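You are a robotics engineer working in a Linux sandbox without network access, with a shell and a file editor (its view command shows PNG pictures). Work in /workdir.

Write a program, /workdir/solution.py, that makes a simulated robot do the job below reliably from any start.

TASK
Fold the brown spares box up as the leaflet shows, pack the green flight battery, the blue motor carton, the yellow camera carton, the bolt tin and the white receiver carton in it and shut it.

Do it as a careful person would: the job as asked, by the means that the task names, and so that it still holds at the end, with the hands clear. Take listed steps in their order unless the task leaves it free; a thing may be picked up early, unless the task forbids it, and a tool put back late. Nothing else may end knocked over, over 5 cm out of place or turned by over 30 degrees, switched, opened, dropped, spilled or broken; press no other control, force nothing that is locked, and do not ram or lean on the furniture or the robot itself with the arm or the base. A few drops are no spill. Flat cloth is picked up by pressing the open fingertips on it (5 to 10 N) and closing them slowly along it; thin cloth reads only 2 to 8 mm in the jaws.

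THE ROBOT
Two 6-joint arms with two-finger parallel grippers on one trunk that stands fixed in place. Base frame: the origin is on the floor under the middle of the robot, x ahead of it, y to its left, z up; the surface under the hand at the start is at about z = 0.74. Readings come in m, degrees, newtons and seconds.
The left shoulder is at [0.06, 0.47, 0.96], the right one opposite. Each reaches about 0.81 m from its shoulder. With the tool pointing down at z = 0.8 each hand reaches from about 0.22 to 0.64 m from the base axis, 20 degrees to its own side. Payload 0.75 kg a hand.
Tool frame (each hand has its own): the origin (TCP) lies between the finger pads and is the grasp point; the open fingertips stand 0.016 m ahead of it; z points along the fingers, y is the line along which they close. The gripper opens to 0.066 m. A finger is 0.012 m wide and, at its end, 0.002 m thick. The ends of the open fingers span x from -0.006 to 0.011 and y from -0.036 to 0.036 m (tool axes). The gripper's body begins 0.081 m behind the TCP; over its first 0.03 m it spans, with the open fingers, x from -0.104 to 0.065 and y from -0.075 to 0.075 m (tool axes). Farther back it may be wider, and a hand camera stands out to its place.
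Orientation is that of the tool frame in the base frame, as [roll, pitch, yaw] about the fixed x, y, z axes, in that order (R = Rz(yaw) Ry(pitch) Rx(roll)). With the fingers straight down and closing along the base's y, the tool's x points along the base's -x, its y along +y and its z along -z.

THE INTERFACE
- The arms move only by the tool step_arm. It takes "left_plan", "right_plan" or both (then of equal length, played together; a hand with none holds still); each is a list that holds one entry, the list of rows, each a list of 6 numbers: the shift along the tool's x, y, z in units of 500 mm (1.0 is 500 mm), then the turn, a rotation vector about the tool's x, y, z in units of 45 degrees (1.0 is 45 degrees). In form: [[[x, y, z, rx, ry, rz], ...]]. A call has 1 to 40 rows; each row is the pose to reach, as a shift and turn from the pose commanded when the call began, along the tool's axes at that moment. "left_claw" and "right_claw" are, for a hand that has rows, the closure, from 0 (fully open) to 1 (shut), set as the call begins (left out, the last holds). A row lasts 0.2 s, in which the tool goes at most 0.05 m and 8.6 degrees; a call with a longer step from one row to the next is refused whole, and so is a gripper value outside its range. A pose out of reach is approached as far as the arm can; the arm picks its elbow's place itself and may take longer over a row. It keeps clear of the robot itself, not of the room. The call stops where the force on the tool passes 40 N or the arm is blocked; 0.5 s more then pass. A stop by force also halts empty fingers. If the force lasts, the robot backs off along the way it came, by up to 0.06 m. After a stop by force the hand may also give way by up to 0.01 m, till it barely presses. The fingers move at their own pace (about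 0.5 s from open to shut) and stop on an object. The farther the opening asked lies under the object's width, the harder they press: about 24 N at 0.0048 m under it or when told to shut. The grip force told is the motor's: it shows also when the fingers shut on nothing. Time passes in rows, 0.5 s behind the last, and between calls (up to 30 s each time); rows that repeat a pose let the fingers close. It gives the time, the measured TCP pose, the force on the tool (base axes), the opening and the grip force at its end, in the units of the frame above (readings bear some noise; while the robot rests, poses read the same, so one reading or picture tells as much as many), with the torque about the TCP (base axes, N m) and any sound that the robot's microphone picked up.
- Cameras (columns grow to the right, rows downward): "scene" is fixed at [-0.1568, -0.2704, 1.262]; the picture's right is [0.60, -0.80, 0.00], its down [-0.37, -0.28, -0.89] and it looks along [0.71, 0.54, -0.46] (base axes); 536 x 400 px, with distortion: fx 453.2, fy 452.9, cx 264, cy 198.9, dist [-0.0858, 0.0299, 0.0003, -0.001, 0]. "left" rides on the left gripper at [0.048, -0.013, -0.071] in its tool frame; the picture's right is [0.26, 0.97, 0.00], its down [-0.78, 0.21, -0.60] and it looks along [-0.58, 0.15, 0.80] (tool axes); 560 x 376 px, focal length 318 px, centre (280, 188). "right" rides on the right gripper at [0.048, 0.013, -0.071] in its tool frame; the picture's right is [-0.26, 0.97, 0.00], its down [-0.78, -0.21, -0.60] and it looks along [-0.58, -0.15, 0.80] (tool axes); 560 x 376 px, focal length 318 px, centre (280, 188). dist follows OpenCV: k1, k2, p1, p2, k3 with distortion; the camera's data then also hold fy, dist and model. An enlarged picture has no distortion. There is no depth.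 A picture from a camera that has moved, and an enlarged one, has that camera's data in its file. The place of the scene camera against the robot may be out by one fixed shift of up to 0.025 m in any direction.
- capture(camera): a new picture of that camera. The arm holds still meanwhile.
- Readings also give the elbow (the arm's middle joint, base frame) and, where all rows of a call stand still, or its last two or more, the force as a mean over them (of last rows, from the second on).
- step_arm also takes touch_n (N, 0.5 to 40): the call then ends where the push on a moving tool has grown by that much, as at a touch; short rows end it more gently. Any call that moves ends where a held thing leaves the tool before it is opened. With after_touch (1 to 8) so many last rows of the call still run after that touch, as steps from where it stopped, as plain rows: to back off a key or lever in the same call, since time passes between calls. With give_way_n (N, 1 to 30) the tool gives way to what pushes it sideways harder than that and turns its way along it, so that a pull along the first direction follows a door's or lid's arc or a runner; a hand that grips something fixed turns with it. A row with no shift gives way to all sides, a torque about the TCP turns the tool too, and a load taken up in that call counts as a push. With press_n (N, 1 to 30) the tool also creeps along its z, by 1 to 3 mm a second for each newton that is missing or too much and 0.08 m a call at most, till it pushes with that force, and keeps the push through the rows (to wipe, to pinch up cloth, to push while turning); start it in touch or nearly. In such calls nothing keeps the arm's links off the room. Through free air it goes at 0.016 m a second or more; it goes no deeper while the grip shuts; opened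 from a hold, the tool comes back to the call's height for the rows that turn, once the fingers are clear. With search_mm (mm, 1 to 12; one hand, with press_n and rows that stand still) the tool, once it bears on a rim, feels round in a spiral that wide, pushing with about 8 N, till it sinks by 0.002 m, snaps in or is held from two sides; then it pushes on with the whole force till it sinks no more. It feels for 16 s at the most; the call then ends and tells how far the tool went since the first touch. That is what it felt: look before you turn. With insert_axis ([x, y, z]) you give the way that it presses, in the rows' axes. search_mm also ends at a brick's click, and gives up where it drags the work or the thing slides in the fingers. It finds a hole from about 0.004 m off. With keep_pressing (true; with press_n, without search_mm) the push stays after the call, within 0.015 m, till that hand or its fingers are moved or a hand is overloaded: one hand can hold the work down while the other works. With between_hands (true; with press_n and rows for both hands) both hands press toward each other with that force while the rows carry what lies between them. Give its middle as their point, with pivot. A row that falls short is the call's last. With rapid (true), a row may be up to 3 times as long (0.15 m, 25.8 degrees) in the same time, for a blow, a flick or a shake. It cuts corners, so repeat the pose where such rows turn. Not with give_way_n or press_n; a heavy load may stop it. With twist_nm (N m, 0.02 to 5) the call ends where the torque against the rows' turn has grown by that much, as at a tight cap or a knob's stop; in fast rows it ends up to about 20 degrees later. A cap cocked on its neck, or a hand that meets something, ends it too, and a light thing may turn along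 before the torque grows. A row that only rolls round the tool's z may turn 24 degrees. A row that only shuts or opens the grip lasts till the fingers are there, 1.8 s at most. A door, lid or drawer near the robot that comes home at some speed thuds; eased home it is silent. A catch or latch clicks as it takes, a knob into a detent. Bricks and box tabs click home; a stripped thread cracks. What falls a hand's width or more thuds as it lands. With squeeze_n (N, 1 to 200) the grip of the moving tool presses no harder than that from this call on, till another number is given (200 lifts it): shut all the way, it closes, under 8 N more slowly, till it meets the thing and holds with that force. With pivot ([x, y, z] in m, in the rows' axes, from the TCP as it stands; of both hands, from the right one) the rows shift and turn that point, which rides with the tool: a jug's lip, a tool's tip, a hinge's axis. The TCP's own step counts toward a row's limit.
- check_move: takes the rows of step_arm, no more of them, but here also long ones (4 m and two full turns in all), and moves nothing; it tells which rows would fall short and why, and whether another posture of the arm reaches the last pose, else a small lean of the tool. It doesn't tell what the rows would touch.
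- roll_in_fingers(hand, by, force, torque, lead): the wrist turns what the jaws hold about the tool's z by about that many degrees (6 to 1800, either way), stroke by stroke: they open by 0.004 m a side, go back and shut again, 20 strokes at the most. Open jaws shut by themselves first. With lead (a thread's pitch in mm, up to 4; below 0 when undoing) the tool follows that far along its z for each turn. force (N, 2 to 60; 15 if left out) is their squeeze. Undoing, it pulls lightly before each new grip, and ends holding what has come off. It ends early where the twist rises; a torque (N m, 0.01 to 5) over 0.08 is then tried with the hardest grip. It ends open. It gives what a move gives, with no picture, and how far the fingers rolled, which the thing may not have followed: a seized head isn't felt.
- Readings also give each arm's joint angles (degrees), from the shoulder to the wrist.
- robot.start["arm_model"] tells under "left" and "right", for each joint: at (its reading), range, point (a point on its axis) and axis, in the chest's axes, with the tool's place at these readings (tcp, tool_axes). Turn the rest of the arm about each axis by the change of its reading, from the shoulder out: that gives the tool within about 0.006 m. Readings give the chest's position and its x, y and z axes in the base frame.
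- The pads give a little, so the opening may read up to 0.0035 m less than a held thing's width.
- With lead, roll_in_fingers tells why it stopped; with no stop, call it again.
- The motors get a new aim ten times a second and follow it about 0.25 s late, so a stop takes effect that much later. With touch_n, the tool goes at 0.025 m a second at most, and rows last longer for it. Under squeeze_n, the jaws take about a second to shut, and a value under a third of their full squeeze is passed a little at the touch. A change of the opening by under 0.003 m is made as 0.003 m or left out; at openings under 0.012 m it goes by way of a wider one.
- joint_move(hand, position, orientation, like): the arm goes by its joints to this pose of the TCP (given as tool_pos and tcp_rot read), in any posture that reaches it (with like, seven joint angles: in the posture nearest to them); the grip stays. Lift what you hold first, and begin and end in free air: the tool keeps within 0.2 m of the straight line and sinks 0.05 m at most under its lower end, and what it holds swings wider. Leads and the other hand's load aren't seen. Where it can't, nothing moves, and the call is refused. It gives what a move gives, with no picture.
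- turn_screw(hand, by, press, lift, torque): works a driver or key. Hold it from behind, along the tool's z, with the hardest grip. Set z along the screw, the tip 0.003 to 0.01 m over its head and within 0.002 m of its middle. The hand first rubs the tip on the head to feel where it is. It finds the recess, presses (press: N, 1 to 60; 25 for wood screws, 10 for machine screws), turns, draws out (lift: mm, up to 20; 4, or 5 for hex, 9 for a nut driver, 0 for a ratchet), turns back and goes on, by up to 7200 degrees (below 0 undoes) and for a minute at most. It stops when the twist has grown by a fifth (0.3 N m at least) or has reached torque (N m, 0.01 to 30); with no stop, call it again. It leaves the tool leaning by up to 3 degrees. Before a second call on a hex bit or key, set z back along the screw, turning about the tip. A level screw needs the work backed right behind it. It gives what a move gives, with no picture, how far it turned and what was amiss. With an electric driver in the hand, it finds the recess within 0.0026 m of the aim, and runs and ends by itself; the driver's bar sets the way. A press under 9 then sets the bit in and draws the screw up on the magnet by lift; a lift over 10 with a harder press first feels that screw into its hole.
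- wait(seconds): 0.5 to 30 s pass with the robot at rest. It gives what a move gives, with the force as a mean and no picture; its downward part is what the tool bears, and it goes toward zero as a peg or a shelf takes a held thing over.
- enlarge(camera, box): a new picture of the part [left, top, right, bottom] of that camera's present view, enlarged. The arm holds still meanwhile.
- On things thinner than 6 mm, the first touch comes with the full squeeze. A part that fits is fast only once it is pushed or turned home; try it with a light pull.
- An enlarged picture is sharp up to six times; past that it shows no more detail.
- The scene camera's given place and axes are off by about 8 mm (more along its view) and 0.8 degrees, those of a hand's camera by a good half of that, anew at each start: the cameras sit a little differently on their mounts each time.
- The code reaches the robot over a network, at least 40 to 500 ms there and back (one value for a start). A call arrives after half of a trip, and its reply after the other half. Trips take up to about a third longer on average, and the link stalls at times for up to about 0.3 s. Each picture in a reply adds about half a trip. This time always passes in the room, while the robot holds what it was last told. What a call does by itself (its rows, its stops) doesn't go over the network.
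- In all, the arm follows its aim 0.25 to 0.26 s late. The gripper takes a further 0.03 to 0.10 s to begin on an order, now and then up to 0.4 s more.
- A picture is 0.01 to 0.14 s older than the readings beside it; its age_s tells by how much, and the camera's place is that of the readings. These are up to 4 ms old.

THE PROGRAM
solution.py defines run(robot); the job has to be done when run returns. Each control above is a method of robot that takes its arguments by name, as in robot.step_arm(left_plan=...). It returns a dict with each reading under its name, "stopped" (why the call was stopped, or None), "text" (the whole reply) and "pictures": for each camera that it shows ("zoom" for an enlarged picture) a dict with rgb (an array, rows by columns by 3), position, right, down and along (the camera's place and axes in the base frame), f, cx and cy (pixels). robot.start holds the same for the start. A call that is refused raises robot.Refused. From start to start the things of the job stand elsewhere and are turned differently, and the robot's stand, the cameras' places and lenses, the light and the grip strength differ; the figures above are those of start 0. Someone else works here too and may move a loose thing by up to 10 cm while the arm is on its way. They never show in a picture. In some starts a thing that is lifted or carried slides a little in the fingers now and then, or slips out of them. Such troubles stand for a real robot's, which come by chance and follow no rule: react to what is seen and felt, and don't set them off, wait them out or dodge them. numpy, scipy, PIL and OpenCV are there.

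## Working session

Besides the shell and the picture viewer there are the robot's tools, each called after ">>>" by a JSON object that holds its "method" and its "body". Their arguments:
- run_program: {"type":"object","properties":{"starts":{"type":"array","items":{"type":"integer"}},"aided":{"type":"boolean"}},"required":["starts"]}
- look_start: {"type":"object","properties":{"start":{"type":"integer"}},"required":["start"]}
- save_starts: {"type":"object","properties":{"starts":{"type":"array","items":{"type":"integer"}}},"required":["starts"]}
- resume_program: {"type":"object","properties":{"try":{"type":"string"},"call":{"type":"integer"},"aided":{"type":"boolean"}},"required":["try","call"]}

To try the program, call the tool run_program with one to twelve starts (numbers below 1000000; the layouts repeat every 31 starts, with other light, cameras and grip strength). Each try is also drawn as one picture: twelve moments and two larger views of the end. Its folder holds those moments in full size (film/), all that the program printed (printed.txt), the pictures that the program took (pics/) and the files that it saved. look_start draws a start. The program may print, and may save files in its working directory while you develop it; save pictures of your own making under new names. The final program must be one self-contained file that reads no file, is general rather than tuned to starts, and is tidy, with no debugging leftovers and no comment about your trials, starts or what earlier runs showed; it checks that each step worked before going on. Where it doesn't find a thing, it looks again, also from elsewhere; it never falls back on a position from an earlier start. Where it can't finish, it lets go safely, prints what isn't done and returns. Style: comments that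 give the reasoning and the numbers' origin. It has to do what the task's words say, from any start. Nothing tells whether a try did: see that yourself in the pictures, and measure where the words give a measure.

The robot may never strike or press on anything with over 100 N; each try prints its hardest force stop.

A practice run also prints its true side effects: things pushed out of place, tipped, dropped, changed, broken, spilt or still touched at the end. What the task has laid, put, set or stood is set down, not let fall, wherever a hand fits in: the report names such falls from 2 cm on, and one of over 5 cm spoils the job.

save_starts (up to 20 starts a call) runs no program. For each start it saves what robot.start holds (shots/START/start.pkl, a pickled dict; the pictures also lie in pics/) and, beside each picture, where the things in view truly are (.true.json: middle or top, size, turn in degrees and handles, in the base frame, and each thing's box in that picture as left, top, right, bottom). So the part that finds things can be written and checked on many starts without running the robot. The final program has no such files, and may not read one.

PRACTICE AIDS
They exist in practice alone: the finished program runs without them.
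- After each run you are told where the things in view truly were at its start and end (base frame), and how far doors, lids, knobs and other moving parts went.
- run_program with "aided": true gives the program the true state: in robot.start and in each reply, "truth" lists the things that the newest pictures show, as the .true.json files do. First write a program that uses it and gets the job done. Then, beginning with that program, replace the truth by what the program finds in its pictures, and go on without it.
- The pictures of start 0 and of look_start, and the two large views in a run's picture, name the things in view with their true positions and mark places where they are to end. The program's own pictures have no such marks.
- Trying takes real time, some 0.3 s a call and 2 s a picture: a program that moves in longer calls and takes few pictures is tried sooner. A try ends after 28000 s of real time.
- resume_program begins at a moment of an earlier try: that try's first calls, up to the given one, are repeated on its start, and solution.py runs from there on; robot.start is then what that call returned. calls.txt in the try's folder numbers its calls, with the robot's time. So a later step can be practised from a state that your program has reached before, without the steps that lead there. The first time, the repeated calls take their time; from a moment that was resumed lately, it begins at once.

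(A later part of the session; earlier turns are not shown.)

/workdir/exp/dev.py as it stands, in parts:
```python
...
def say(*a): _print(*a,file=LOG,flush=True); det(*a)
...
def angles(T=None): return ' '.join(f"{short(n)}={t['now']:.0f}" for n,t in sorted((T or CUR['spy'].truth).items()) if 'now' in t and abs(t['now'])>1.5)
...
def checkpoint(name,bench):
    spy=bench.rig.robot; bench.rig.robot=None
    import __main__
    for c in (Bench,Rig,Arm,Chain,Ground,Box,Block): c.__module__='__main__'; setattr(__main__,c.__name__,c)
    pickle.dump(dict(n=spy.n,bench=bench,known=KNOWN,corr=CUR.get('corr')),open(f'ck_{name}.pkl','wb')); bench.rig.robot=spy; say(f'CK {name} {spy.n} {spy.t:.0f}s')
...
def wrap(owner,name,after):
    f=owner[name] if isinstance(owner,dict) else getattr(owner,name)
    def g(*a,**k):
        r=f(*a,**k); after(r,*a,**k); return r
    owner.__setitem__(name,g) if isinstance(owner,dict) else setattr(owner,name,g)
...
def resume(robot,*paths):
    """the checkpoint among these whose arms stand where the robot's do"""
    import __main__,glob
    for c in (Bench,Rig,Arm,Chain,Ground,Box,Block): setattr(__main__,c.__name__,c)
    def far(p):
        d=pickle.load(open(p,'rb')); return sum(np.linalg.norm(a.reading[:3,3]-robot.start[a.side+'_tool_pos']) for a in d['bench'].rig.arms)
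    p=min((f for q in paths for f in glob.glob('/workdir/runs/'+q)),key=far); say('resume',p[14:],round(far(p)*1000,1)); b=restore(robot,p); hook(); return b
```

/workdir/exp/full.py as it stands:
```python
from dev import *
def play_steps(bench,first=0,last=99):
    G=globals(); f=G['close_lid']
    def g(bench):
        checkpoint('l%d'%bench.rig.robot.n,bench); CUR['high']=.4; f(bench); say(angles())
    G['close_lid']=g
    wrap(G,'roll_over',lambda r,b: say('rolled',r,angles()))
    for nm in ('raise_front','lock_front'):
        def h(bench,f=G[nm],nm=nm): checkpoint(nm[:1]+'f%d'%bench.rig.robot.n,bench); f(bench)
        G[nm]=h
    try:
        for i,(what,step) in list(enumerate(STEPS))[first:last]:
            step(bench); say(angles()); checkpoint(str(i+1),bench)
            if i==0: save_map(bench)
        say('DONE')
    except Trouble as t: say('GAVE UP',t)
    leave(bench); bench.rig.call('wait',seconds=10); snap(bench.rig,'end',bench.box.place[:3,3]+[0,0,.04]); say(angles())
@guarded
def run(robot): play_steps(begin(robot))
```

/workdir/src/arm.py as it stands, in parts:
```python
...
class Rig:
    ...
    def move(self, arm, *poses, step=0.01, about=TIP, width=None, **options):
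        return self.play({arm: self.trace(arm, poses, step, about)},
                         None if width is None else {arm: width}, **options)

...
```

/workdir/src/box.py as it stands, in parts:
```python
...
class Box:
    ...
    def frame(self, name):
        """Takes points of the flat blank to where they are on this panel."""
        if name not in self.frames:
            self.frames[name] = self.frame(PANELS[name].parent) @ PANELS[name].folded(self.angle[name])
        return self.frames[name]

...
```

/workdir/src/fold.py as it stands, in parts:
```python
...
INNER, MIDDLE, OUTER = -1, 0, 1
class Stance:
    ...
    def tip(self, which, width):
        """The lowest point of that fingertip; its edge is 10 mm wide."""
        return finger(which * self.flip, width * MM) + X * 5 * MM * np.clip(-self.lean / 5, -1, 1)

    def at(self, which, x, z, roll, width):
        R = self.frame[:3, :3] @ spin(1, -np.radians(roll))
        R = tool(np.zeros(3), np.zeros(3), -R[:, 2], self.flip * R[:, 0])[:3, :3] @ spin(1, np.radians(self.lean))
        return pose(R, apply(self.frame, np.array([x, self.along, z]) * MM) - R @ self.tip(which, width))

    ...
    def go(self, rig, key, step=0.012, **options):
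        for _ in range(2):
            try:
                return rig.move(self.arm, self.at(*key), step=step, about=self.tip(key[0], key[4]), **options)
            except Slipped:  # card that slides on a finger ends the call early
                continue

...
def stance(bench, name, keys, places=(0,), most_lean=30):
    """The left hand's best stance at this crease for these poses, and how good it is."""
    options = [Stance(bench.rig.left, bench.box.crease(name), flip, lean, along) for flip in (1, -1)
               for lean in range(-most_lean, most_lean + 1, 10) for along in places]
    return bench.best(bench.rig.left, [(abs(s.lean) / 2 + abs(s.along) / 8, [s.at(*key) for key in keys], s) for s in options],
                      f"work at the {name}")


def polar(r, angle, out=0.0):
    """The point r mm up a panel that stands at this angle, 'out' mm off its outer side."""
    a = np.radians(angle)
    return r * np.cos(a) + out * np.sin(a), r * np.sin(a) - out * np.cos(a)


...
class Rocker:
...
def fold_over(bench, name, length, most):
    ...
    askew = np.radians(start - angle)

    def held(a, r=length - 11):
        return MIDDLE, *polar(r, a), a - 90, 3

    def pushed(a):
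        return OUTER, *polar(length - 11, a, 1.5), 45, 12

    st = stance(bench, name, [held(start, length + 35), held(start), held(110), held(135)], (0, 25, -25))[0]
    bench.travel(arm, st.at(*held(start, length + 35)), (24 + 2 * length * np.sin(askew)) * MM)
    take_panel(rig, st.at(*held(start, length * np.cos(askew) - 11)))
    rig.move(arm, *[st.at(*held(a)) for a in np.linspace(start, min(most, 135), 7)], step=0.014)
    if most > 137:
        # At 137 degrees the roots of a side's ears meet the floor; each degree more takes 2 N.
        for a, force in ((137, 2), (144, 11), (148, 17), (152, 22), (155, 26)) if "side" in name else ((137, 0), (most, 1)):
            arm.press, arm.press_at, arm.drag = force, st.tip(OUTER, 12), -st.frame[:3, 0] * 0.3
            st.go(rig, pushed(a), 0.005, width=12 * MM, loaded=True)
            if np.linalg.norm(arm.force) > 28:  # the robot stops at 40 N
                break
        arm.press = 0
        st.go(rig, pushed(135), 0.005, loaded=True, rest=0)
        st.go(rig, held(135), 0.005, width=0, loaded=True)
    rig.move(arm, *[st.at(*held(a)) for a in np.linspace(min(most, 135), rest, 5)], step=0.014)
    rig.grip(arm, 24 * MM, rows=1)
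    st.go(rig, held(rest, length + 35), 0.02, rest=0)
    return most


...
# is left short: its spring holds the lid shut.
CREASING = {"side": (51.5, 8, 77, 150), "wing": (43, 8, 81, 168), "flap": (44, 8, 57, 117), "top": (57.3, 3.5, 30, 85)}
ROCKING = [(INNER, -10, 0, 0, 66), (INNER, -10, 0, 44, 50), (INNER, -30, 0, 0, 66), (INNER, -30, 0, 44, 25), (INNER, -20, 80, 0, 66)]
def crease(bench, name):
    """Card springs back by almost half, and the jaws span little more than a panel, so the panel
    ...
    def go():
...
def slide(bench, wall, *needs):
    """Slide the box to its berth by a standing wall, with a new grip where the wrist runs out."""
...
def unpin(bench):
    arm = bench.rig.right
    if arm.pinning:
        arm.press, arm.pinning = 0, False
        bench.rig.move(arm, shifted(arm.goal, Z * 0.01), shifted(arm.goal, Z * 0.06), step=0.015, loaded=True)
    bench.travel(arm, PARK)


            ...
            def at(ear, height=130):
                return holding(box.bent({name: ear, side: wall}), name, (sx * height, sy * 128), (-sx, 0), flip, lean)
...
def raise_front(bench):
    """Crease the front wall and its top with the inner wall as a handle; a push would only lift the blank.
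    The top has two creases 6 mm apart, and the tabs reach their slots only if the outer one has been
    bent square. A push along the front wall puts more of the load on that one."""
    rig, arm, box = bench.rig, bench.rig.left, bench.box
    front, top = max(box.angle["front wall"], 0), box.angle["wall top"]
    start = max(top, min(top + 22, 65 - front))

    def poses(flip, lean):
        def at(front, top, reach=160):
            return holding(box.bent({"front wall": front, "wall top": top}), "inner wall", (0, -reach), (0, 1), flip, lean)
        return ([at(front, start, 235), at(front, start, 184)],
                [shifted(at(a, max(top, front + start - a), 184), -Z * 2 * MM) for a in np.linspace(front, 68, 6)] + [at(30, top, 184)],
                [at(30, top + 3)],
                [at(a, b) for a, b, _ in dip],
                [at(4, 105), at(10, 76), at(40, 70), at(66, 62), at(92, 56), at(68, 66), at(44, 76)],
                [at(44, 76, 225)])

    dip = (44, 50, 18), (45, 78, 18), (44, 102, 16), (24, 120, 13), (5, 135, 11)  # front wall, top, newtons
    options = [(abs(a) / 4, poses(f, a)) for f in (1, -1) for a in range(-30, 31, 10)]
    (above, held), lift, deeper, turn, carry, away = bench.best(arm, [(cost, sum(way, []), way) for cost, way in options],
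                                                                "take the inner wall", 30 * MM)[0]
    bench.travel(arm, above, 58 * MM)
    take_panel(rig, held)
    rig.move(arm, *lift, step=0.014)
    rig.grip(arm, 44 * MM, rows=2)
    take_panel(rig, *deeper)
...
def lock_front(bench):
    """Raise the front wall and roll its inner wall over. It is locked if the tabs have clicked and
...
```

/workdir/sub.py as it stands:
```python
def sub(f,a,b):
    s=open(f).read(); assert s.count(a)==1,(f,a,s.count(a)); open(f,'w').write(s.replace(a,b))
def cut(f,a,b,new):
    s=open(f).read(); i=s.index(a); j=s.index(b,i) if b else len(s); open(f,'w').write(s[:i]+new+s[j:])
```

```bash
cd /workdir; for s in 1 5 28 16 22; do echo "== $s"; W=200 ./lg 090 $s | grep -E "LW [0-9]|LF [0-9]" | sed 's/fit .* @[0-9,]* //' | tr '\n' ';'; echo; W=220 ./lg 090 $s | tail -n 2; done; W=220 ./lg 088 7 | tail -n 2; W=200 ./dt 090 16 fold_over | tail -n 40
```

```text
== 1
 434 824s RLW 19/22; 450 848s RLW 42/44; 468 876s RLW 63/64; 483 903s RLW 76/77; 498 930s RLW 84/85; 524 975s LLW 23/22; 540 1002s LLW 46/46; 558 1034s LLW 69/68; 573 1063s LLW 77/77; 588 1092s LLW 80/80; 603 1121s LLW 87/86; 629 1163s LF 20/22; 645 1188s LF 44/44; 662 1216s LF 66/66;
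DONE
BW=88 FW=90 IW=98 LLW=88 LS=89 L=93 RBE=90 RFE=90 RLW=88 RS=89 WT=81
== 5
 470 872s RLW 21/23; 486 898s RLW 42/45; 504 926s RLW 67/68; 519 952s RLW 74/75; 534 978s RLW 76/77; 549 1004s RLW 84/83; 586 1071s LLW 23/22; 602 1098s LLW 49/48; 619 1128s LLW 66/66; 634 1154s LLW 75/74; 651 1183s LLW 79/79; 666 1211s LLW 79/79; 681 1240s LLW 83/81; 707 1279s LF 23/22; 723 1303s LF 45/46; 740 1330s LF 62/62;
DONE
BW=88 FW=90 IW=99 LLW=88 LS=89 L=92 RFE=90 RLW=88 RS=89 WT=80
== 28
 433 825s RLW 19/22; 451 853s RLW 42/44; 469 881s RLW 66/66; 484 908s RLW 72/72; 499 935s RLW 75/76; 514 961s RLW 84/82; 550 1027s LLW 18/22; 566 1054s LLW 42/44; 584 1084s LLW 68/68; 599 1113s LLW 74/75; 616 1144s LLW 78/78; 631 1172s LLW 79/79; 646 1200s LLW 81/82; 672 1238s LF 17/22; 687 1262s LF 42/44; 705 1291s LF 66/68;
DONE
BW=88 FW=90 IW=98 LLW=88 LS=89 L=92 LF=87 RBE=90 RLW=88 RS=89 WT=81
== 16
 471 855s RLW 29/24; 491 889s RLW 66/67; 506 914s RLW 86/83; 542 977s LLW 24/22; 558 1004s LLW 44/46; 575 1032s LLW 67/68; 590 1060s LLW 86/83; 616 1101s LF 21/23; 632 1125s LF 43/44; 649 1152s LF 63/64;
GAVE UP the left hand finds no view of [ 0.5 -0.2 0.8]
FW=90 IW=99 LLW=83 LS=89 L=14 LF=57 RLW=83 WT=80
== 22
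 432 810s RLW 20/21; 448 834s RLW 41/43; 466 863s RLW 66/67; 481 888s RLW 76/76; 496 914s RLW 75/76; 511 939s RLW 79/80; 526 965s RLW 84/83; 563 1030s LLW 18/20; 579 1056s LLW 42/44; 598 1087s LLW 66/68; 613 1115s LLW 73/74; 628 1143s LLW 76/76; 645 1172s LLW 79/79; 660 1200s LLW 83/81; 696 1261s LF 20/22; 711 1287s LF 42/44; 728 1316s LF 64/65;
GAVE UP could not pack the yellow camera carton
FW=90 IW=99 LFE=90 LS=89 RFE=90 WT=80
DONE
BW=88 FW=90 IW=94 LLW=88 LS=89 L=92 RBE=90 RLW=88 RS=89 WT=86
 123 223s l fold_over [63.6 5. 33.6] [62.3 5. 32.3] w=1.9 g=33 F=[19. -6. 6.] | RS=133 @534,227,1,178
 131 234s l fold_over [97.9 8.2 44.3] [96.1 8.2 44.4] w=1.8 g=33 F=[-10. 4. -6.] | RS=83 @533,229,8,178
 132 235s l grip<fold_over [109.2 9.2 43.9] [85.5 9.4 45.9] w=23.8 g=0 F=[-8. 4. -4.] | RS=80 @533,229,2,178
 212 367s l fold_over [-69.6 25.6 30.] [-68.3 25.6 28.7] w=1.8 g=33 F=[-3. 0. 4.] | LS=134 RS=79 @415,288,1,179
 220 378s l fold_over [-101.7 31.3 40.3] [-99.9 31.3 40.4] w=1.8 g=33 F=[13. -6. 2.] | LBE=-12 LFE=-11 LS=85 RS=79 @415,293,3,178
 221 380s l grip<fold_over [-112.9 31.2 39.4] [-89.2 31. 41.3] w=23.8 g=0 F=[-2. 1. -1.] | LBE=-12 LFE=-11 LS=85 RS=79 @415,293,2,178
 495 898s l fold_over [66.6 242.5 26.8] [65.2 242.5 25.5] w=1.9 g=33 F=[13. -9. 5.] | LBE=90 LS=89 RBE=89 RLW=134 RS=89 @426,372,2,177
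 500 906s l fold_over [87.8 242.7 33.5] [86. 242.7 33.3] w=1.8 g=34 F=[-9. 9. -5.] | LBE=90 LS=89 RBE=89 RLW=94 RS=89 @427,371,3,177
 501 907s l grip<fold_over [98.6 242.4 34.7] [74.9 242.5 32.3] w=23.8 g=0 F=[-5. 4. -6.] | LBE=90 LS=89 RBE=89 RLW=83 RS=89 @427,371,2,177
 579 1043s l fold_over [-69.2 217. 25.3] [-68. 217. 24.1] w=1.8 g=33 F=[-2. 1. 6.] | LBE=90 LLW=134 LS=89 RBE=89 RLW=83 RS=89 @409,374,2,174
 584 1051s l fold_over [-91. 219.8 33.4] [-89.2 219.8 33.3] w=1.8 g=33 F=[11. -8. 3.] | LBE=90 LLW=96 LS=89 RBE=89 RLW=83 RS=89 @410,378,2,173
 585 1053s l grip<fold_over [-101.9 219.8 34.4] [-78.3 219.7 31.9] w=23.8 g=0 F=[-4. 3. 1.] | LBE=90 LLW=83 LS=89 RBE=89 RLW=83 RS=89 @410,378,1,173
```

```bash
cd /workdir; for s in 1 5 28 16 20 22; do echo "== $s"; W=200 ./lg 090 $s | sed -n '1,/^CK 2/p' | grep -E " [LR]S [0-9]" | sed 's/.*@[0-9,]* //' | tr '\n' ';'; echo; done; W=190 ./dt 090 5 | grep -B1 -A9 "fold_over.*RLW=13" | head -n 24;  W=190 ./dt 090 16 | grep -A9 "fold_over.*RS=133" | head -n 12; grep CK runs/090_start5/log.txt | tr '\n' ';'; grep CK runs/090_start16/log.txt | tr '\n' ';'
```

```text
== 1
RS 21/23;RS 37/38;RS 67/68;RS 84/84;RS 84/85;LS 23/21;LS 33/33;LS 67/67;LS 86/85;
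== 5
RS 20/20;RS 37/36;RS 67/66;RS 80/80;RS 80/80;LS 22/20;LS 30/35;LS 47/47;LS 67/68;LS 85/84;
== 28
RS 22/21;RS 32/33;RS 66/66;RS 84/82;RS 83/82;LS 16/20;LS 38/36;LS 69/68;LS 87/86;
== 16
RS 18/20;RS 34/37;RS 66/66;RS 80/80;RS 80/80;LS 21/21;LS 33/36;LS 68/68;LS 87/85;
== 20
RS 20/21;RS 31/32;RS 47/47;RS 68/68;RS 75/75;RS 77/77;RS 78/78;RS 78/78;LS 18/21;LS 36/37;LS 70/70;LS 84/83;
== 22
RS 21/22;RS 37/38;RS 67/67;RS 82/82;RS 82/82;LS 17/20;LS 34/36;LS 66/67;LS 85/84;
 507 932s l grip<take_panel [99.7 245.7 34.4] [97.7 245.7 34.8] w=2.0 g=33 F=[2. -6. 5.] | LBE=90 LS=89 RBE=88 RLW=74 RS=89 @433,414,2,179
 508 936s l fold_over [66.3 245.3 26.6] [64.9 245.3 25.3] w=1.9 g=33 F=[14. -9. 5.] | LBE=90 LS=89 RBE=88 RLW=134 RS=89 @431,412,2,178
 509 937s l go [79.6 244.4 27.] [70.9 244.7 18.2] w=12.4 g=2 F=[16. -9. 6.] | LBE=90 LS=89 RBE=88 RLW=120 RS=89 @434,413,2,-180
 510 939s l go [78.1 244.6 13.7] [69.1 245. 4.6] w=12.8 g=3 F=[17. -9. 10.] | LBE=90 LS=89 RBE=88 RLW=137 RS=89 @436,414,2,-179
 511 940s l go [94.6 243.5 27.] [85.8 244.1 18.3] w=12.4 g=2 F=[-15. 10. -7.] | LBE=90 LS=89 RBE=88 RLW=111 RS=89 @439,416,5,-177
 512 941s l go [81.9 244.7 27.2] [79. 244.7 24.3] w=4.1 g=5 F=[-16. 9. -7.] | LBE=90 LS=89 RBE=88 RLW=124 RS=89 @439,414,7,-180
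 513 944s l fold_over [91.1 243.4 34.] [89.3 243.4 33.9] w=1.8 g=33 F=[-9. 9. -5.] | LBE=90 LS=89 RBE=88 RLW=91 RS=89 @432,411,10,179
 514 945s l grip<fold_over [101.9 244.1 36.] [78.3 244.2 33.5] w=23.8 g=0 F=[-10. 8. -6.] | LBE=90 LS=89 RBE=88 RLW=79 RS=89 @432,412,2,179
 515 947s l go [99. 243.7 81.] [75.3 243.9 78.6] w=23.8 g=0 F=[3. -1. -7.] | LBE=90 LS=89 RBE=88 RLW=75 RS=89 @432,412,2,179
 519 952s fit 0.99 e -1,2,0.2 @430,415,179 RLW 74/75
 best work at the right lid wing 10 1 0 0
--
 522 958s l grip<take_panel [99. 245.4 32.8] [97.2 245.4 33.1] w=1.8 g=33 F=[6. -6. 3.] | LBE=90 LS=89 RBE=88 RLW=78 RS=89 @433,411,2,179
 523 962s l fold_over [69.2 245. 24.6] [68. 245. 23.3] w=1.8 g=32 F=[15. -8. 3.] | LBE=90 LS=89 RBE=88 RLW=134 RS=89 @432,410,2,179
 524 963s l go [87.4 244.6 27.3] [78.8 245.1 18.7] w=12.2 g=1 F=[10. -6. 6.] | LBE=90 LS=89 RBE=88 RLW=111 RS=89 @437,413,2,-178
 525 965s l go [79.3 246. 12.1] [70.6 246.5 3.3] w=12.4 g=2 F=[18. -11. 12.] | LBE=90 LS=89 RBE=88 RLW=135 RS=89 @438,413,2,-178
 526 966s l go [93.3 244.5 27.5] [84.5 245.1 18.8] w=12.4 g=1 F=[-16. 10. -7.] | LBE=90 LS=89 RBE=88 RLW=112 RS=89 @441,415,6,-177
 527 967s l go [83.9 244.6 27.6] [81.1 244.7 24.8] w=4.0 g=5 F=[-17. 9. -6.] | LBE=90 LS=89 RBE=88 RLW=124 RS=89 @441,412,8,-179
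 528 970s l fold_over [88.6 245.4 34.6] [86.8 245.4 34.3] w=1.8 g=33 F=[-10. 7. -5.] | LBE=90 LS=89 RBE=88 RLW=94 RS=89 @435,409,10,179
 529 972s l grip<fold_over [99.6 245.4 36.4] [76.1 245.4 32.7] w=23.8 g=0 F=[-5. 4. -4.] | LBE=90 LS=89 RBE=88 RLW=81 RS=89 @435,409,2,179
 530 973s l go [93.6 243.8 79.7] [70.1 243.7 75.9] w=23.8 g=0 F=[3. -1. -6.] | LBE=90 LS=89 RBE=88 RLW=77 RS=89 @435,409,2,179
 534 978s fit 0.97 e -0,1,0.7 @432,412,179 RLW 76/77
 best work at the right lid wing 9 1 0 0
--
 123 223s l fold_over [63.6 5. 33.6] [62.3 5. 32.3] w=1.9 g=33 F=[19. -6. 6.] | RS=133 @534,227,1,178
 124 225s l go [64.5 5.3 32.4] [55.8 5.4 23.7] w=12.3 g=2 F=[20. -6. 7.] | RS=134 @534,227,1,178
 125 226s l go [62.7 5.3 29.8] [53.3 5.4 20.5] w=13.2 g=4 F=[20. -5. 12.] | RBE=-3 RFE=-3 RS=138 @536,227,1,178
 126 227s l go [61.9 5.7 29.2] [52.5 5.7 20.2] w=13.0 g=4 F=[-9. 5. 8.] | RBE=-5 RFE=-5 RS=139 @541,227,1,178
 127 228s l go [62.7 5.4 30.] [53.6 5.2 21.7] w=12.4 g=2 F=[1. 1. 6.] | RBE=-5 RFE=-5 RS=137 @548,228,1,177
 128 229s l go [62.5 5.3 29.8] [53.2 5.1 21.3] w=12.6 g=2 F=[11. -1. 7.] | RBE=-5 RFE=-5 RS=138 @548,228,1,177
 129 230s l go [84.9 6.9 34.6] [76.2 6.9 26.1] w=12.2 g=0 F=[-20. 5. -6.] | RS=114 @554,226,2,177
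 130 231s l go [70.7 7.7 33.9] [69.4 7.8 32.6] w=1.8 g=33 F=[-22. 6. -7.] | RS=132 @541,229,7,178
 131 234s l fold_over [97.9 8.2 44.3] [96.1 8.2 44.4] w=1.8 g=33 F=[-10. 4. -6.] | RS=83 @533,229,8,178
 132 235s l grip<fold_over [109.2 9.2 43.9] [85.5 9.4 45.9] w=23.8 g=0 F=[-8. 4. -4.] | RS=80 @533,229,2,178
CK 1 62 138s;CK 2 243 436s;CK lf349 349 637s;CK rf349 349 637s;CK 3 409 744s;CK 4 434 811s;CK 5 740 1330s;CK 6 936 1748s;CK l947 947 1778s;CK 7 979 1839s;CK 1 56 117s;CK 2 226 386s;CK lf348 348 620s;CK rf348 348 620s;CK 3 410 731s;CK 4 435 794s;CK 5 649 1152s;CK 6 847 1555s;CK l858 858 1586s;
```

```bash
cd /workdir; for s in 20 5; do W=175 ./dt 090 $s | sed -n '/^CK rf/,/roll_over\|rolled/p' | grep -E "raise_front|take_panel|fit" | sed 's/ F=\[[^]]*\]//; s/[LR]FE=[0-9]* //g; s/[LR]BE=[-0-9]* //g' | head -n 15; echo; done; for s in 1 5 28 16 20 22; do echo -n "$s: "; ./dt 090 $s | sed -n '/^CK 2/,/^CK lf/p' | grep -oE "IW=[0-9]+" | cut -d= -f2 | sort -n | tail -n 1 | tr '\n' ' '; ./dt 090 $s | sed -n '/^CK 2/,/^CK lf/p' | grep -oE "WT=[0-9]+" | cut -d= -f2 | sort -n | tail -n 1 | tr '\n' ' ';  ./dt 090 $s | sed -n '/^CK rf/,/rolled/p' | grep raise_front | grep -oE "IW=[0-9]+" | cut -d= -f2 | sort -n | tail -n 1 | tr '\n' ' '; ./dt 090 $s | sed -n '/^CK rf/,/rolled/p' | grep raise_front| grep -oE "WT=[0-9]+" | cut -d= -f2 | sort -n | tail -n 1; done
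```

```text
 376 678s l take_panel [-2.4 -188.5 18.2] [-2.1 -140.6 50.9] w=58.0 g=0 | IW=36 WT=4 @423,334,2,178
 377 680s l grip<take_panel [-2.5 -165.5 32.5] [-2.5 -163.8 33.6] w=2.0 g=25 | FW=4 IW=44 WT=8 @423,334,2,178
 378 684s l raise_front [-2.3 -154.3 62.8] [-2.3 -152.5 63.7] w=2.0 g=25 | FW=29 IW=30 WT=4 @423,334,5,178
 379 686s l grip<raise_front [-2.6 -173.4 53.6] [-2.1 -133.7 73.] w=44.2 g=0 | FW=26 IW=30 WT=4 @423,334,2,178
 380 687s l take_panel [-2.4 -161.9 33.4] [-2.1 -121.3 51.] w=44.2 g=0 | FW=26 IW=30 WT=4 @423,334,2,178
 381 689s l grip<take_panel [-2.1 -144.8 40.1] [-2.1 -143. 40.8] w=2.0 g=24 | FW=31 IW=33 WT=4 @423,334,2,178
 382 690s l raise_front [-2.2 -129.1 54.1] [-2.2 -126.9 54.] w=2.2 g=25 | FW=48 IW=40 LS=81 WT=7 @423,334,2,178
 383 692s l raise_front [-2.3 -123. 53.3] [-2.3 -121.1 52.1] w=2.2 g=24 | FW=48 IW=64 LS=81 WT=15 @423,334,1,178
 384 694s l raise_front [-2.2 -119.2 51.2] [-2.2 -118. 49.3] w=2.2 g=25 | FW=49 IW=82 LS=81 WT=18 @423,334,1,178
 385 695s l raise_front [-2.6 -130. 39.8] [-2.6 -128.8 38.] w=2.2 g=26 | FW=33 IW=96 LS=81 WT=20 @423,334,1,178
 386 696s l raise_front [-3. -137.3 21.] [-3. -136.1 19.5] w=2.0 g=26 | FW=23 IW=110 LS=81 L=-12 LF=13 WT=19 @423,328,21,178
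 387 702s l raise_front [-3. -122.3 55.7] [-3. -120.6 54.7] w=2.0 g=25 | FW=50 IW=62 LS=79 WT=8 @423,334,2,178
 388 704s l grip<raise_front [-3.1 -137. 64.3] [-2.9 -106.2 46.1] w=35.8 g=0 | FW=41 IW=56 LS=79 WT=7 @423,334,2,178
 393 713s fit 1.08 e 0,0,-0.3 @424,337,178 FW 32/41? WT 69/7

 351 642s l take_panel [-0.3 -189.1 18.1] [-0.4 -143.3 52.9] w=57.5 g=0 | IW=27 WT=6 @421,331,2,178
 352 644s l grip<take_panel [-0. -167.8 34.1] [-0. -166.4 35.1] w=1.8 g=34 | FW=5 IW=38 WT=11 @421,331,2,178
 353 648s l raise_front [-0.7 -155.1 62.3] [-0.7 -153.5 63.2] w=1.8 g=33 | FW=32 IW=23 WT=6 @421,331,2,178
 354 649s l grip<raise_front [-0.2 -172.8 51.8] [-0.2 -134.6 73.4] w=43.9 g=0 | FW=28 IW=23 WT=6 @421,331,2,178
 355 650s l take_panel [0.7 -161.3 33.8] [0.9 -121.9 53.2] w=43.9 g=0 | FW=28 IW=23 LS=82 WT=6 @421,331,2,178
 356 652s l grip<take_panel [0.8 -143. 41.9] [0.8 -141.4 42.7] w=1.8 g=33 | FW=33 IW=25 LS=82 WT=7 @421,331,2,178
 357 654s l raise_front [-0.5 -127.9 54.] [-0.5 -126. 53.9] w=1.9 g=33 | FW=46 IW=36 LS=82 WT=13 @420,331,1,178
 358 656s l raise_front [-0.8 -121.3 52.5] [-0.9 -119.7 51.4] w=1.9 g=33 | FW=46 IW=56 LS=82 WT=23 @420,331,1,178
 359 657s l raise_front [0.1 -115.5 48.5] [0. -114.4 46.8] w=2.0 g=34 | FW=44 IW=43 LS=82 WT=62 @421,331,1,178
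 360 658s l raise_front [0.1 -123.5 36.9] [0.1 -122.4 35.3] w=1.9 g=33 | FW=28 IW=37 LS=82 WT=81 @421,331,1,178
 361 660s l raise_front [-0.7 -130.6 21.1] [-0.7 -129.4 19.6] w=1.9 g=33 | FW=8 IW=36 LS=84 WT=98 @421,330,2,178
 362 665s l raise_front [-0.9 -121.4 52.9] [-0.9 -119.9 52.] w=1.8 g=33 | FW=44 IW=26 LS=81 WT=51 @421,330,2,178
 363 666s l grip<raise_front [0.1 -135.4 60.7] [-0. -104.4 42.7] w=35.8 g=0 | FW=38 IW=26 LS=81 WT=49 @421,330,2,178
 368 675s fit 1.13 e -1,1,0.2 @418,333,178 FW 36/38? WT 75/49?

1: 57 17 58 97
5: 52 20 56 98
28: 53 30 42 101
16: 63 20 57 92
20: 74 17 110 20
22: 63 26 53 90
```

```bash
cd /workdir; for s in 20 28; do W=175 ./dt 090 $s | sed -n '/^CK 2/,/^CK lf/p' | grep -E "IW=|WT [0-9]" | grep -v "leave\|bear\|__init" | sed 's/ F=\[[^]]*\]//; s/[LR][FB]E=[-0-9]* //g; s/[LR]S=[0-9]* //g; s/@.*,[0-9]* //; s/@.*//' | head -n 24; echo; done
```

```text
 320 580s l to<peel [-3.2 -192.8 22.4] [-2.9 -139.1 3.] w=57.1 g=9 | IW=12 WT=12 
 321 583s l to<peel [-2.9 -179. 40.] [-2.8 -139. 3.7] w=54.0 g=9 | IW=38 WT=13 
 329 596s fit 1.02 e 0,1,-0.5 WT 13/2?
 330 599s l swing<travel [-0.5 -202.5 53.8] [0.1 -136.4 53.7] w=66.1 g=0 | IW=14 WT=2 
 334 604s l to<bend [-1.6 -195. 2.2] [-1. -136.2 2.3] w=58.8 g=5 | IW=14 WT=2 
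 335 606s l to<bend [-1.8 -188.5 23.7] [-1.3 -136.2 2.9] w=56.3 g=0 | IW=32 WT=11 
 336 609s l to<bend [-1.7 -174.5 39.9] [-1.4 -136.2 3.4] w=52.9 g=0 | IW=51 WT=17 
 344 622s fit 1.00 e 0,1,-0.5 WT 22/3?
 345 624s l swing<travel [-0.1 -200.2 59.] [0.5 -134.1 59.2] w=66.1 g=0 | IW=23 WT=3 
 349 630s l to<bend [-0.8 -191.5 2.4] [-0.1 -133.3 2.4] w=58.2 g=4 | IW=23 WT=3 
 350 632s l to<bend [-0.7 -184.1 22.8] [-0.3 -133.3 2.8] w=54.6 g=0 | IW=42 WT=12 
 351 634s l to<bend [-0.9 -174.8 37.8] [-0.7 -139.7 3.6] w=49.0 g=0 | IW=59 WT=12 
 359 648s fit 0.96 e -0,2,-0.5 WT 29/4?
 360 651s l swing<travel [-2.3 -197.1 66.] [-1.8 -131.3 66.2] w=65.8 g=0 | IW=29 WT=4 
 364 657s l to<bend [-0.9 -188.1 2.3] [-0.4 -131. 2.5] w=57.1 g=6 | IW=29 WT=4 
 365 659s l to<bend [-0.9 -179.2 22.] [-0.6 -130.8 2.8] w=52.1 g=0 | IW=51 WT=11 
 366 661s l to<bend [-1. -163.8 35.3] [-0.9 -130.4 3.4] w=46.2 g=0 | IW=74 WT=16 
 374 674s fit 0.87 e -0,1,-0.5 WT 34/4?

 266 503s l to<peel [-1.6 -197.6 3.6] [-1.2 -139. 2.] w=58.6 g=9 | IW=2 WT=3 
 267 505s l to<peel [-1.9 -192.3 21.8] [-1.6 -138.4 2.3] w=57.3 g=10 | IW=13 WT=13 
 268 508s l to<peel [-1.9 -178.5 38.7] [-1.8 -137.5 2.4] w=54.8 g=6 | IW=35 WT=17 
 276 521s fit 0.91 e -0,0,-0.1 WT 13/3?
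 277 524s l swing<travel [-1.7 -201.4 52.6] [-1.6 -135.5 52.7] w=65.9 g=0 | IW=12 WT=3 
 281 529s l to<bend [-1. -195.7 1.8] [-0.9 -136.5 1.8] w=59.2 g=9 | IW=12 WT=3 
 282 531s l to<bend [-1.1 -188.7 23.2] [-1.1 -135.8 2.2] w=56.9 g=1 | IW=29 WT=13 
 283 533s l to<bend [-1.1 -173.8 39.5] [-1.1 -134.6 2.3] w=54.0 g=0 | IW=39 WT=28 
 291 546s fit 0.88 e -1,1,-0.2 WT 21/8?
 292 549s l swing<travel [-1. -199.2 61.1] [-1. -133.3 61.1] w=65.9 g=0 | IW=16 WT=8 
 296 555s l to<bend [0. -192.8 1.7] [0.2 -134.6 1.9] w=58.2 g=5 | IW=16 WT=8 
 297 557s l to<bend [-0.1 -184.9 22.5] [-0.1 -133.6 2.1] w=55.2 g=0 | IW=30 WT=21 
 298 559s l to<bend [-0.3 -170.4 38.2] [-0.3 -132.5 2.1] w=52.3 g=0 | IW=46 WT=28 
 306 573s fit 0.88 e 0,0,-0.3 WT 27/10?
 307 576s l swing<travel [-0.4 -198.2 65.7] [-0. -132.3 65.7] w=65.9 g=0 | IW=20 WT=10 
 311 582s l to<bend [-0.9 -190.1 1.8] [-0.8 -133.4 2.] w=56.7 g=9 | IW=20 WT=10 
 312 584s l to<bend [-0.8 -181.8 21.7] [-1. -132.8 2.3] w=52.7 g=0 | IW=36 WT=22 
 313 586s l to<bend [-0.8 -166.9 35.4] [-0.9 -131.9 2.4] w=48.1 g=0 | IW=53 WT=30 
 321 599s fit 0.85 e 0,1,-0.2 WT 33/12?
```

```bash
cd /workdir; cat > /tmp/e2.py <<'EOF'
from sub import *
sub('src/fold.py','def at(front, top, reach=160):','def at(front, top, reach=147.5):')
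sub('src/fold.py','dip = (44, 50, 18), (45, 78, 18), (44, 102, 16), (24, 120, 13), (5, 135, 11)','dip = (44, 45, 18), (45, 70, 18), (44, 92, 16), (26, 108, 13), (9, 122, 11)')
sub('src/fold.py','[at(4, 105), at(10, 76),','[at(8, 98), at(12, 74),')
cut('src/fold.py','    def pushed(a):','    st = stance(bench, name, [held(start','''    def pushed(a):
        """Askew between the jaws, the panel holds them a little open."""
        return OUTER, *polar(length - 11, a, 1.5), 45, 3 + 11 * np.sin(np.radians(a - 140))

''')
cut('src/fold.py','        for a, force in ((137, 2), (144, 11)','    rig.move(arm, *[st.at(*held(a)) for a in np.linspace(min(most','''        # The jaws keep a light grip, or the box would slide away from under the fingertip.
        for a, force in ((144, 11), (148, 17), (152, 22), (155, 26)) if "side" in name else ((152, 5), (most, 11)):
            arm.press, arm.press_at, arm.drag = force, st.tip(OUTER, 6), -st.frame[:3, 0] * 0.15
            st.go(rig, pushed(a), 0.005, squeeze_n=11, loaded=True)
            if np.linalg.norm(arm.force) > 28:  # the robot stops at 40 N
                break
        arm.press = 0
        st.go(rig, held(135), 0.005, squeeze_n=200, loaded=True)
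''')
sub('src/fold.py','"wing": (43, 8, 81, 168)','"wing": (43, 8, 85, 168)')
EOF
PYTHONPATH=. python3 /tmp/e2.py
cat > exp/x91.py <<'EOF'
from dev import *
@guarded
def run(robot):
    b=resume(robot,'090_start20/ck_rf374.pkl')
    wrap(globals(),'roll_over',lambda r,b: say('rolled',r,angles()))
    try: lock_front(b)
    except Trouble as t: say('GAVE UP',t)
    unpin(b); checkpoint('3',b)
    name="right lid wing"
    slide(b, "front wall", 0.42, [(-60, -140), (60, -140), (-155, 245), (155, 245), (0, 385)], name)
    crease(b,name)
    say(angles())
EOF
./b exp/x91.py; grep -n "^ *37[3-6]" runs/090_start20/calls.txt | cut -c1-100
```

```text
373:373 673.9 s step_arm
374:374 674.0 s capture
375:375 677.0 s step_arm
376:376 678.5 s step_arm
```

>>> {"method": "resume_program", "body": {"try": "090_start20", "call": 374, "aided": true}}

```text
start 20: the program ran to its end; ended at 937 s after 154 calls; force stops 0; side effects: none; picture: runs/091_start20/film.png
truly, at the start (base frame, m): brown spares box middle [0.528, 0.352, 0.741], turned 155.0 degrees; green flight battery middle [0.488, -0.131, 0.76], turned -94.0 degrees; brown spares box inside top [0.527, 0.351, 0.743], turned 155.0 degrees; blue motor carton middle [0.36, -0.104, 0.759], turned -93.0 degrees; yellow camera carton middle [0.42, -0.162, 0.759], turned -102.0 degrees; bolt tin middle [0.544, -0.185, 0.756], turned -97.0 degrees; white receiver carton middle [0.595, -0.126, 0.756], turned -103.0 degrees; brown spares box right lid wing middle [0.329, 0.188, 0.741], turned to 0.0 degrees (shut 90.0, open 0.0); brown spares box lid middle [0.432, 0.144, 0.741], turned to 0.0 degrees (shut 90.0, open 0.0); brown spares box lid flap middle [0.387, 0.046, 0.741], turned to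 0.0 degrees (shut 90.0, open 0.0); brown spares box right back ear middle [0.368, 0.297, 0.741], turned to 0.0 degrees (shut 90.0, open 0.0); brown spares box back wall middle [0.479, 0.246, 0.741], turned to -0.0 degrees (shut 90.0, open 0.0); brown spares box left lid wing middle [0.532, 0.094, 0.741], turned to 0.0 degrees (shut 90.0, open 0.0); picking board middle [0.472, -0.142, 0.743], turned -97.0 degrees; video goggles middle [0.414, -0.34, 0.766], turned -90.0 degrees; brown spares box left back ear middle [0.59, 0.195, 0.741], turned to 0.0 degrees (shut 90.0, open 0.0)
truly, at the end (base frame, m): brown spares box middle [0.427, 0.414, 0.741], turned 177.0 degrees; green flight battery middle [0.488, -0.131, 0.76], turned -94.0 degrees; brown spares box inside top [0.427, 0.412, 0.743], turned 177.0 degrees; blue motor carton middle [0.36, -0.104, 0.759], turned -93.0 degrees; yellow camera carton middle [0.42, -0.162, 0.759], turned -102.0 degrees; bolt tin middle [0.544, -0.185, 0.756], turned -97.0 degrees; white receiver carton middle [0.595, -0.126, 0.756], turned -103.0 degrees; brown spares box right lid wing middle [0.323, 0.186, 0.761], turned to 87.6 degrees (shut 90.0, open 0.0); brown spares box right back ear middle [0.325, 0.302, 0.767], turned to -0.1 degrees (shut 90.0, open 0.0); brown spares box lid middle [0.416, 0.185, 0.742], turned to -0.1 degrees (shut 90.0, open 0.0); brown spares box back wall middle [0.422, 0.297, 0.742], turned to 0.0 degrees (shut 90.0, open 0.0); brown spares box left back ear middle [0.522, 0.293, 0.767], turned to -6.4 degrees (shut 90.0, open 0.0); brown spares box left lid wing middle [0.528, 0.176, 0.742], turned to 0.7 degrees (shut 90.0, open 0.0); brown spares box lid flap middle [0.411, 0.077, 0.742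], turned to 0.7 degrees (shut 90.0, open 0.0); brown spares box right side middle [0.33, 0.418, 0.767], turned to 88.7 degrees (shut 90.0, open 0.0); brown spares box left side middle [0.524, 0.409, 0.767], turned to 88.7 degrees (shut 90.0, open 0.0)
truly, parts that move: brown spares box right lid wing turns from 90 (shut) to 0 (open) degrees: 0 at the start, -0.1 to 167.1 on the way, 87.6 at the end; brown spares box lid turns from 90 (shut) to 0 (open) degrees: 0 at the start, -2.6 to 0.4 on the way, -0.1 at the end; brown spares box lid flap turns from 90 (shut) to 0 (open) degrees: 0 at the start, -0.1 to 4.2 on the way, 0.7 at the end; brown spares box right back ear turns from 90 (shut) to 0 (open) degrees: 0 at the start, -0.2 to 0.1 on the way, -0.1 at the end; brown spares box back wall turns from 90 (shut) to 0 (open) degrees: -0 at the start, -1 to 1 on the way, 0 at the end; brown spares box left lid wing turns from 90 (shut) to 0 (open) degrees: 0 at the start, 0 to 0.7 on the way, 0.7 at the end; brown spares box left back ear turns from 90 (shut) to 0 (open) degrees: 0 at the start, -19.2 to 0.4 on the way, -6.4 at the end; brown spares box right side turns from 90 (shut) to 0 (open) degrees: 0 at the start, -0.1 to 133.6 on the way, 88.7 at the end
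```

```bash
cd /workdir; W=150 ./lg 091 20; W=175 ./dt 091 20 "raise_front|take_panel|fold_over| go " | sed 's/ F=\[[^]]*\]//; s/[LR]FE=[0-9]* //g; s/[LR]BE=[-0-9]* //g' | awk 'NR<=13 || /RLW/' | tail -n 45
```

```text
resume 090_start20/ck_rf374.pkl 0.3
 393 712s fit 1.11 e -0,0,-0.4 @424,337,178 FW 36/39? WT 71/41
 TXT 433 heard: click, click
rolled True FW=90 IW=100 LFE=90 LS=89 RFE=90 WT=79
 441 790s fit 1.23 e -0,0,-0.7 @425,336,178 FW 89/90? WT 53/79
CK 3 444 798s
 454 819s fit 0.97 e -1,0,-0.4 @422,420,178
 458 824s fit 0.92 e -1,-0,-0.6 @422,420,178
 best work at the right lid wing 1 1 0 0
 480 858s fit 0.93 e -0,0,-0.5 @421,420,178 RLW 21/22
 best work at the right lid wing 1 1 0 0
 496 883s fit 0.93 e -1,-0,-0.5 @423,419,178 RLW 45/46
 best work at the right lid wing 1 1 0 0
 514 911s fit 0.93 e -0,-0,0.1 @427,418,178 RLW 69/70
 528 936s fit 0.94 e -1,-0,-0.0 @428,417,178 RLW 88/88
LBE=-6 LS=89 RLW=88 RS=89
 376 678s l take_panel [-2.2 -188.5 18.2] [-2. -140.5 50.8] w=58.0 g=0 | IW=36 WT=4 @423,334,2,178
 377 680s l grip<take_panel [-1.6 -166. 32.1] [-1.6 -164.3 33.2] w=2.0 g=25 | FW=4 IW=45 WT=8 @423,334,2,178
 378 684s l raise_front [-2.1 -155.1 62.9] [-2.1 -153.3 63.7] w=2.0 g=25 | FW=30 IW=30 WT=4 @423,334,4,178
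 379 686s l grip<raise_front [-2.3 -174. 53.5] [-1.9 -134.4 73.1] w=44.2 g=0 | FW=26 IW=30 WT=4 @423,334,2,178
 380 687s l take_panel [-2.1 -157.2 22.6] [-1.9 -116.6 40.2] w=44.2 g=0 | FW=26 IW=30 LS=81 WT=4 @423,334,2,178
 381 689s l grip<take_panel [-1.7 -140.3 30.] [-1.7 -137.7 31.1] w=2.8 g=25 | FW=31 IW=34 LS=81 WT=6 @423,334,2,178
 382 690s l raise_front [-1.7 -130.8 42.3] [-1.7 -128. 42.3] w=2.8 g=25 | FW=46 IW=36 LS=81 WT=12 @423,334,1,178
 383 692s l raise_front [-2.2 -130.1 42.9] [-2.2 -127.6 41.8] w=2.8 g=25 | FW=45 IW=47 LS=81 WT=29 @423,334,1,178
 384 694s l raise_front [-2.2 -128.9 42.4] [-2.2 -127. 40.4] w=2.8 g=25 | FW=43 IW=49 LS=81 WT=50 @423,334,1,178
 385 695s l raise_front [-2.2 -136.8 31.3] [-2.2 -134.8 29.3] w=2.8 g=25 | FW=27 IW=48 LS=81 WT=65 @423,334,2,178
 386 696s l raise_front [-2.4 -141.9 16.] [-2.3 -139.8 14.1] w=2.8 g=25 | FW=10 IW=47 LS=81 WT=81 @423,334,3,178
 387 702s l raise_front [-2.5 -127.9 43.7] [-2.5 -126. 42.6] w=2.2 g=25 | FW=44 IW=30 LS=79 WT=48 @423,334,2,178
 388 703s l grip<raise_front [-2.4 -142.6 52.] [-2.2 -111.4 33.8] w=36.1 g=0 | FW=39 IW=30 LS=79 WT=41 @423,334,2,178
 516 915s l take_panel [117. 245.1 28.1] [80.8 245. 35.6] w=37.0 g=0 | LS=89 RLW=70 RS=89 @426,415,2,177
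 517 917s l grip<take_panel [102.1 244. 32.] [100.1 244. 32.4] w=2.0 g=25 | LS=89 RLW=76 RS=89 @427,415,2,178
 518 920s l fold_over [71.3 244.3 25.3] [69.9 244.3 23.9] w=2.0 g=25 | LS=89 RLW=134 RS=89 @429,414,2,177
 522 928s l fold_over [89. 245.2 35.6] [87. 245.2 35.4] w=2.0 g=26 | LS=89 RLW=96 RS=89 @427,414,2,177
 523 929s l grip<fold_over [100.1 245.2 36.8] [76.4 245.2 34.3] w=23.8 g=0 | LS=89 RLW=88 RS=89 @427,414,1,177
```

```bash
cd /workdir; cat > /tmp/e3.py <<'EOF'
from sub import *
sub('src/fold.py','dip = (44, 45, 18), (45, 70, 18), (44, 92, 16), (26, 108, 13), (9, 122, 11)','dip = (44, 45, 18), (45, 72, 18), (44, 97, 16), (25, 117, 13), (6, 133, 11)')
sub('src/fold.py','[at(8, 98), at(12, 74),','[at(5, 104), at(11, 76),')
sub('src/fold.py','''    bent square. A push along the front wall puts more of the load on that one."""''','''    bent square. So the second grip is on the strip between them, and the hand pushes along the front
    wall as it turns; both put more of the load on that crease."""''')
EOF
PYTHONPATH=. python3 /tmp/e3.py; ./b exp/full.py
```

```text
(no output)
```

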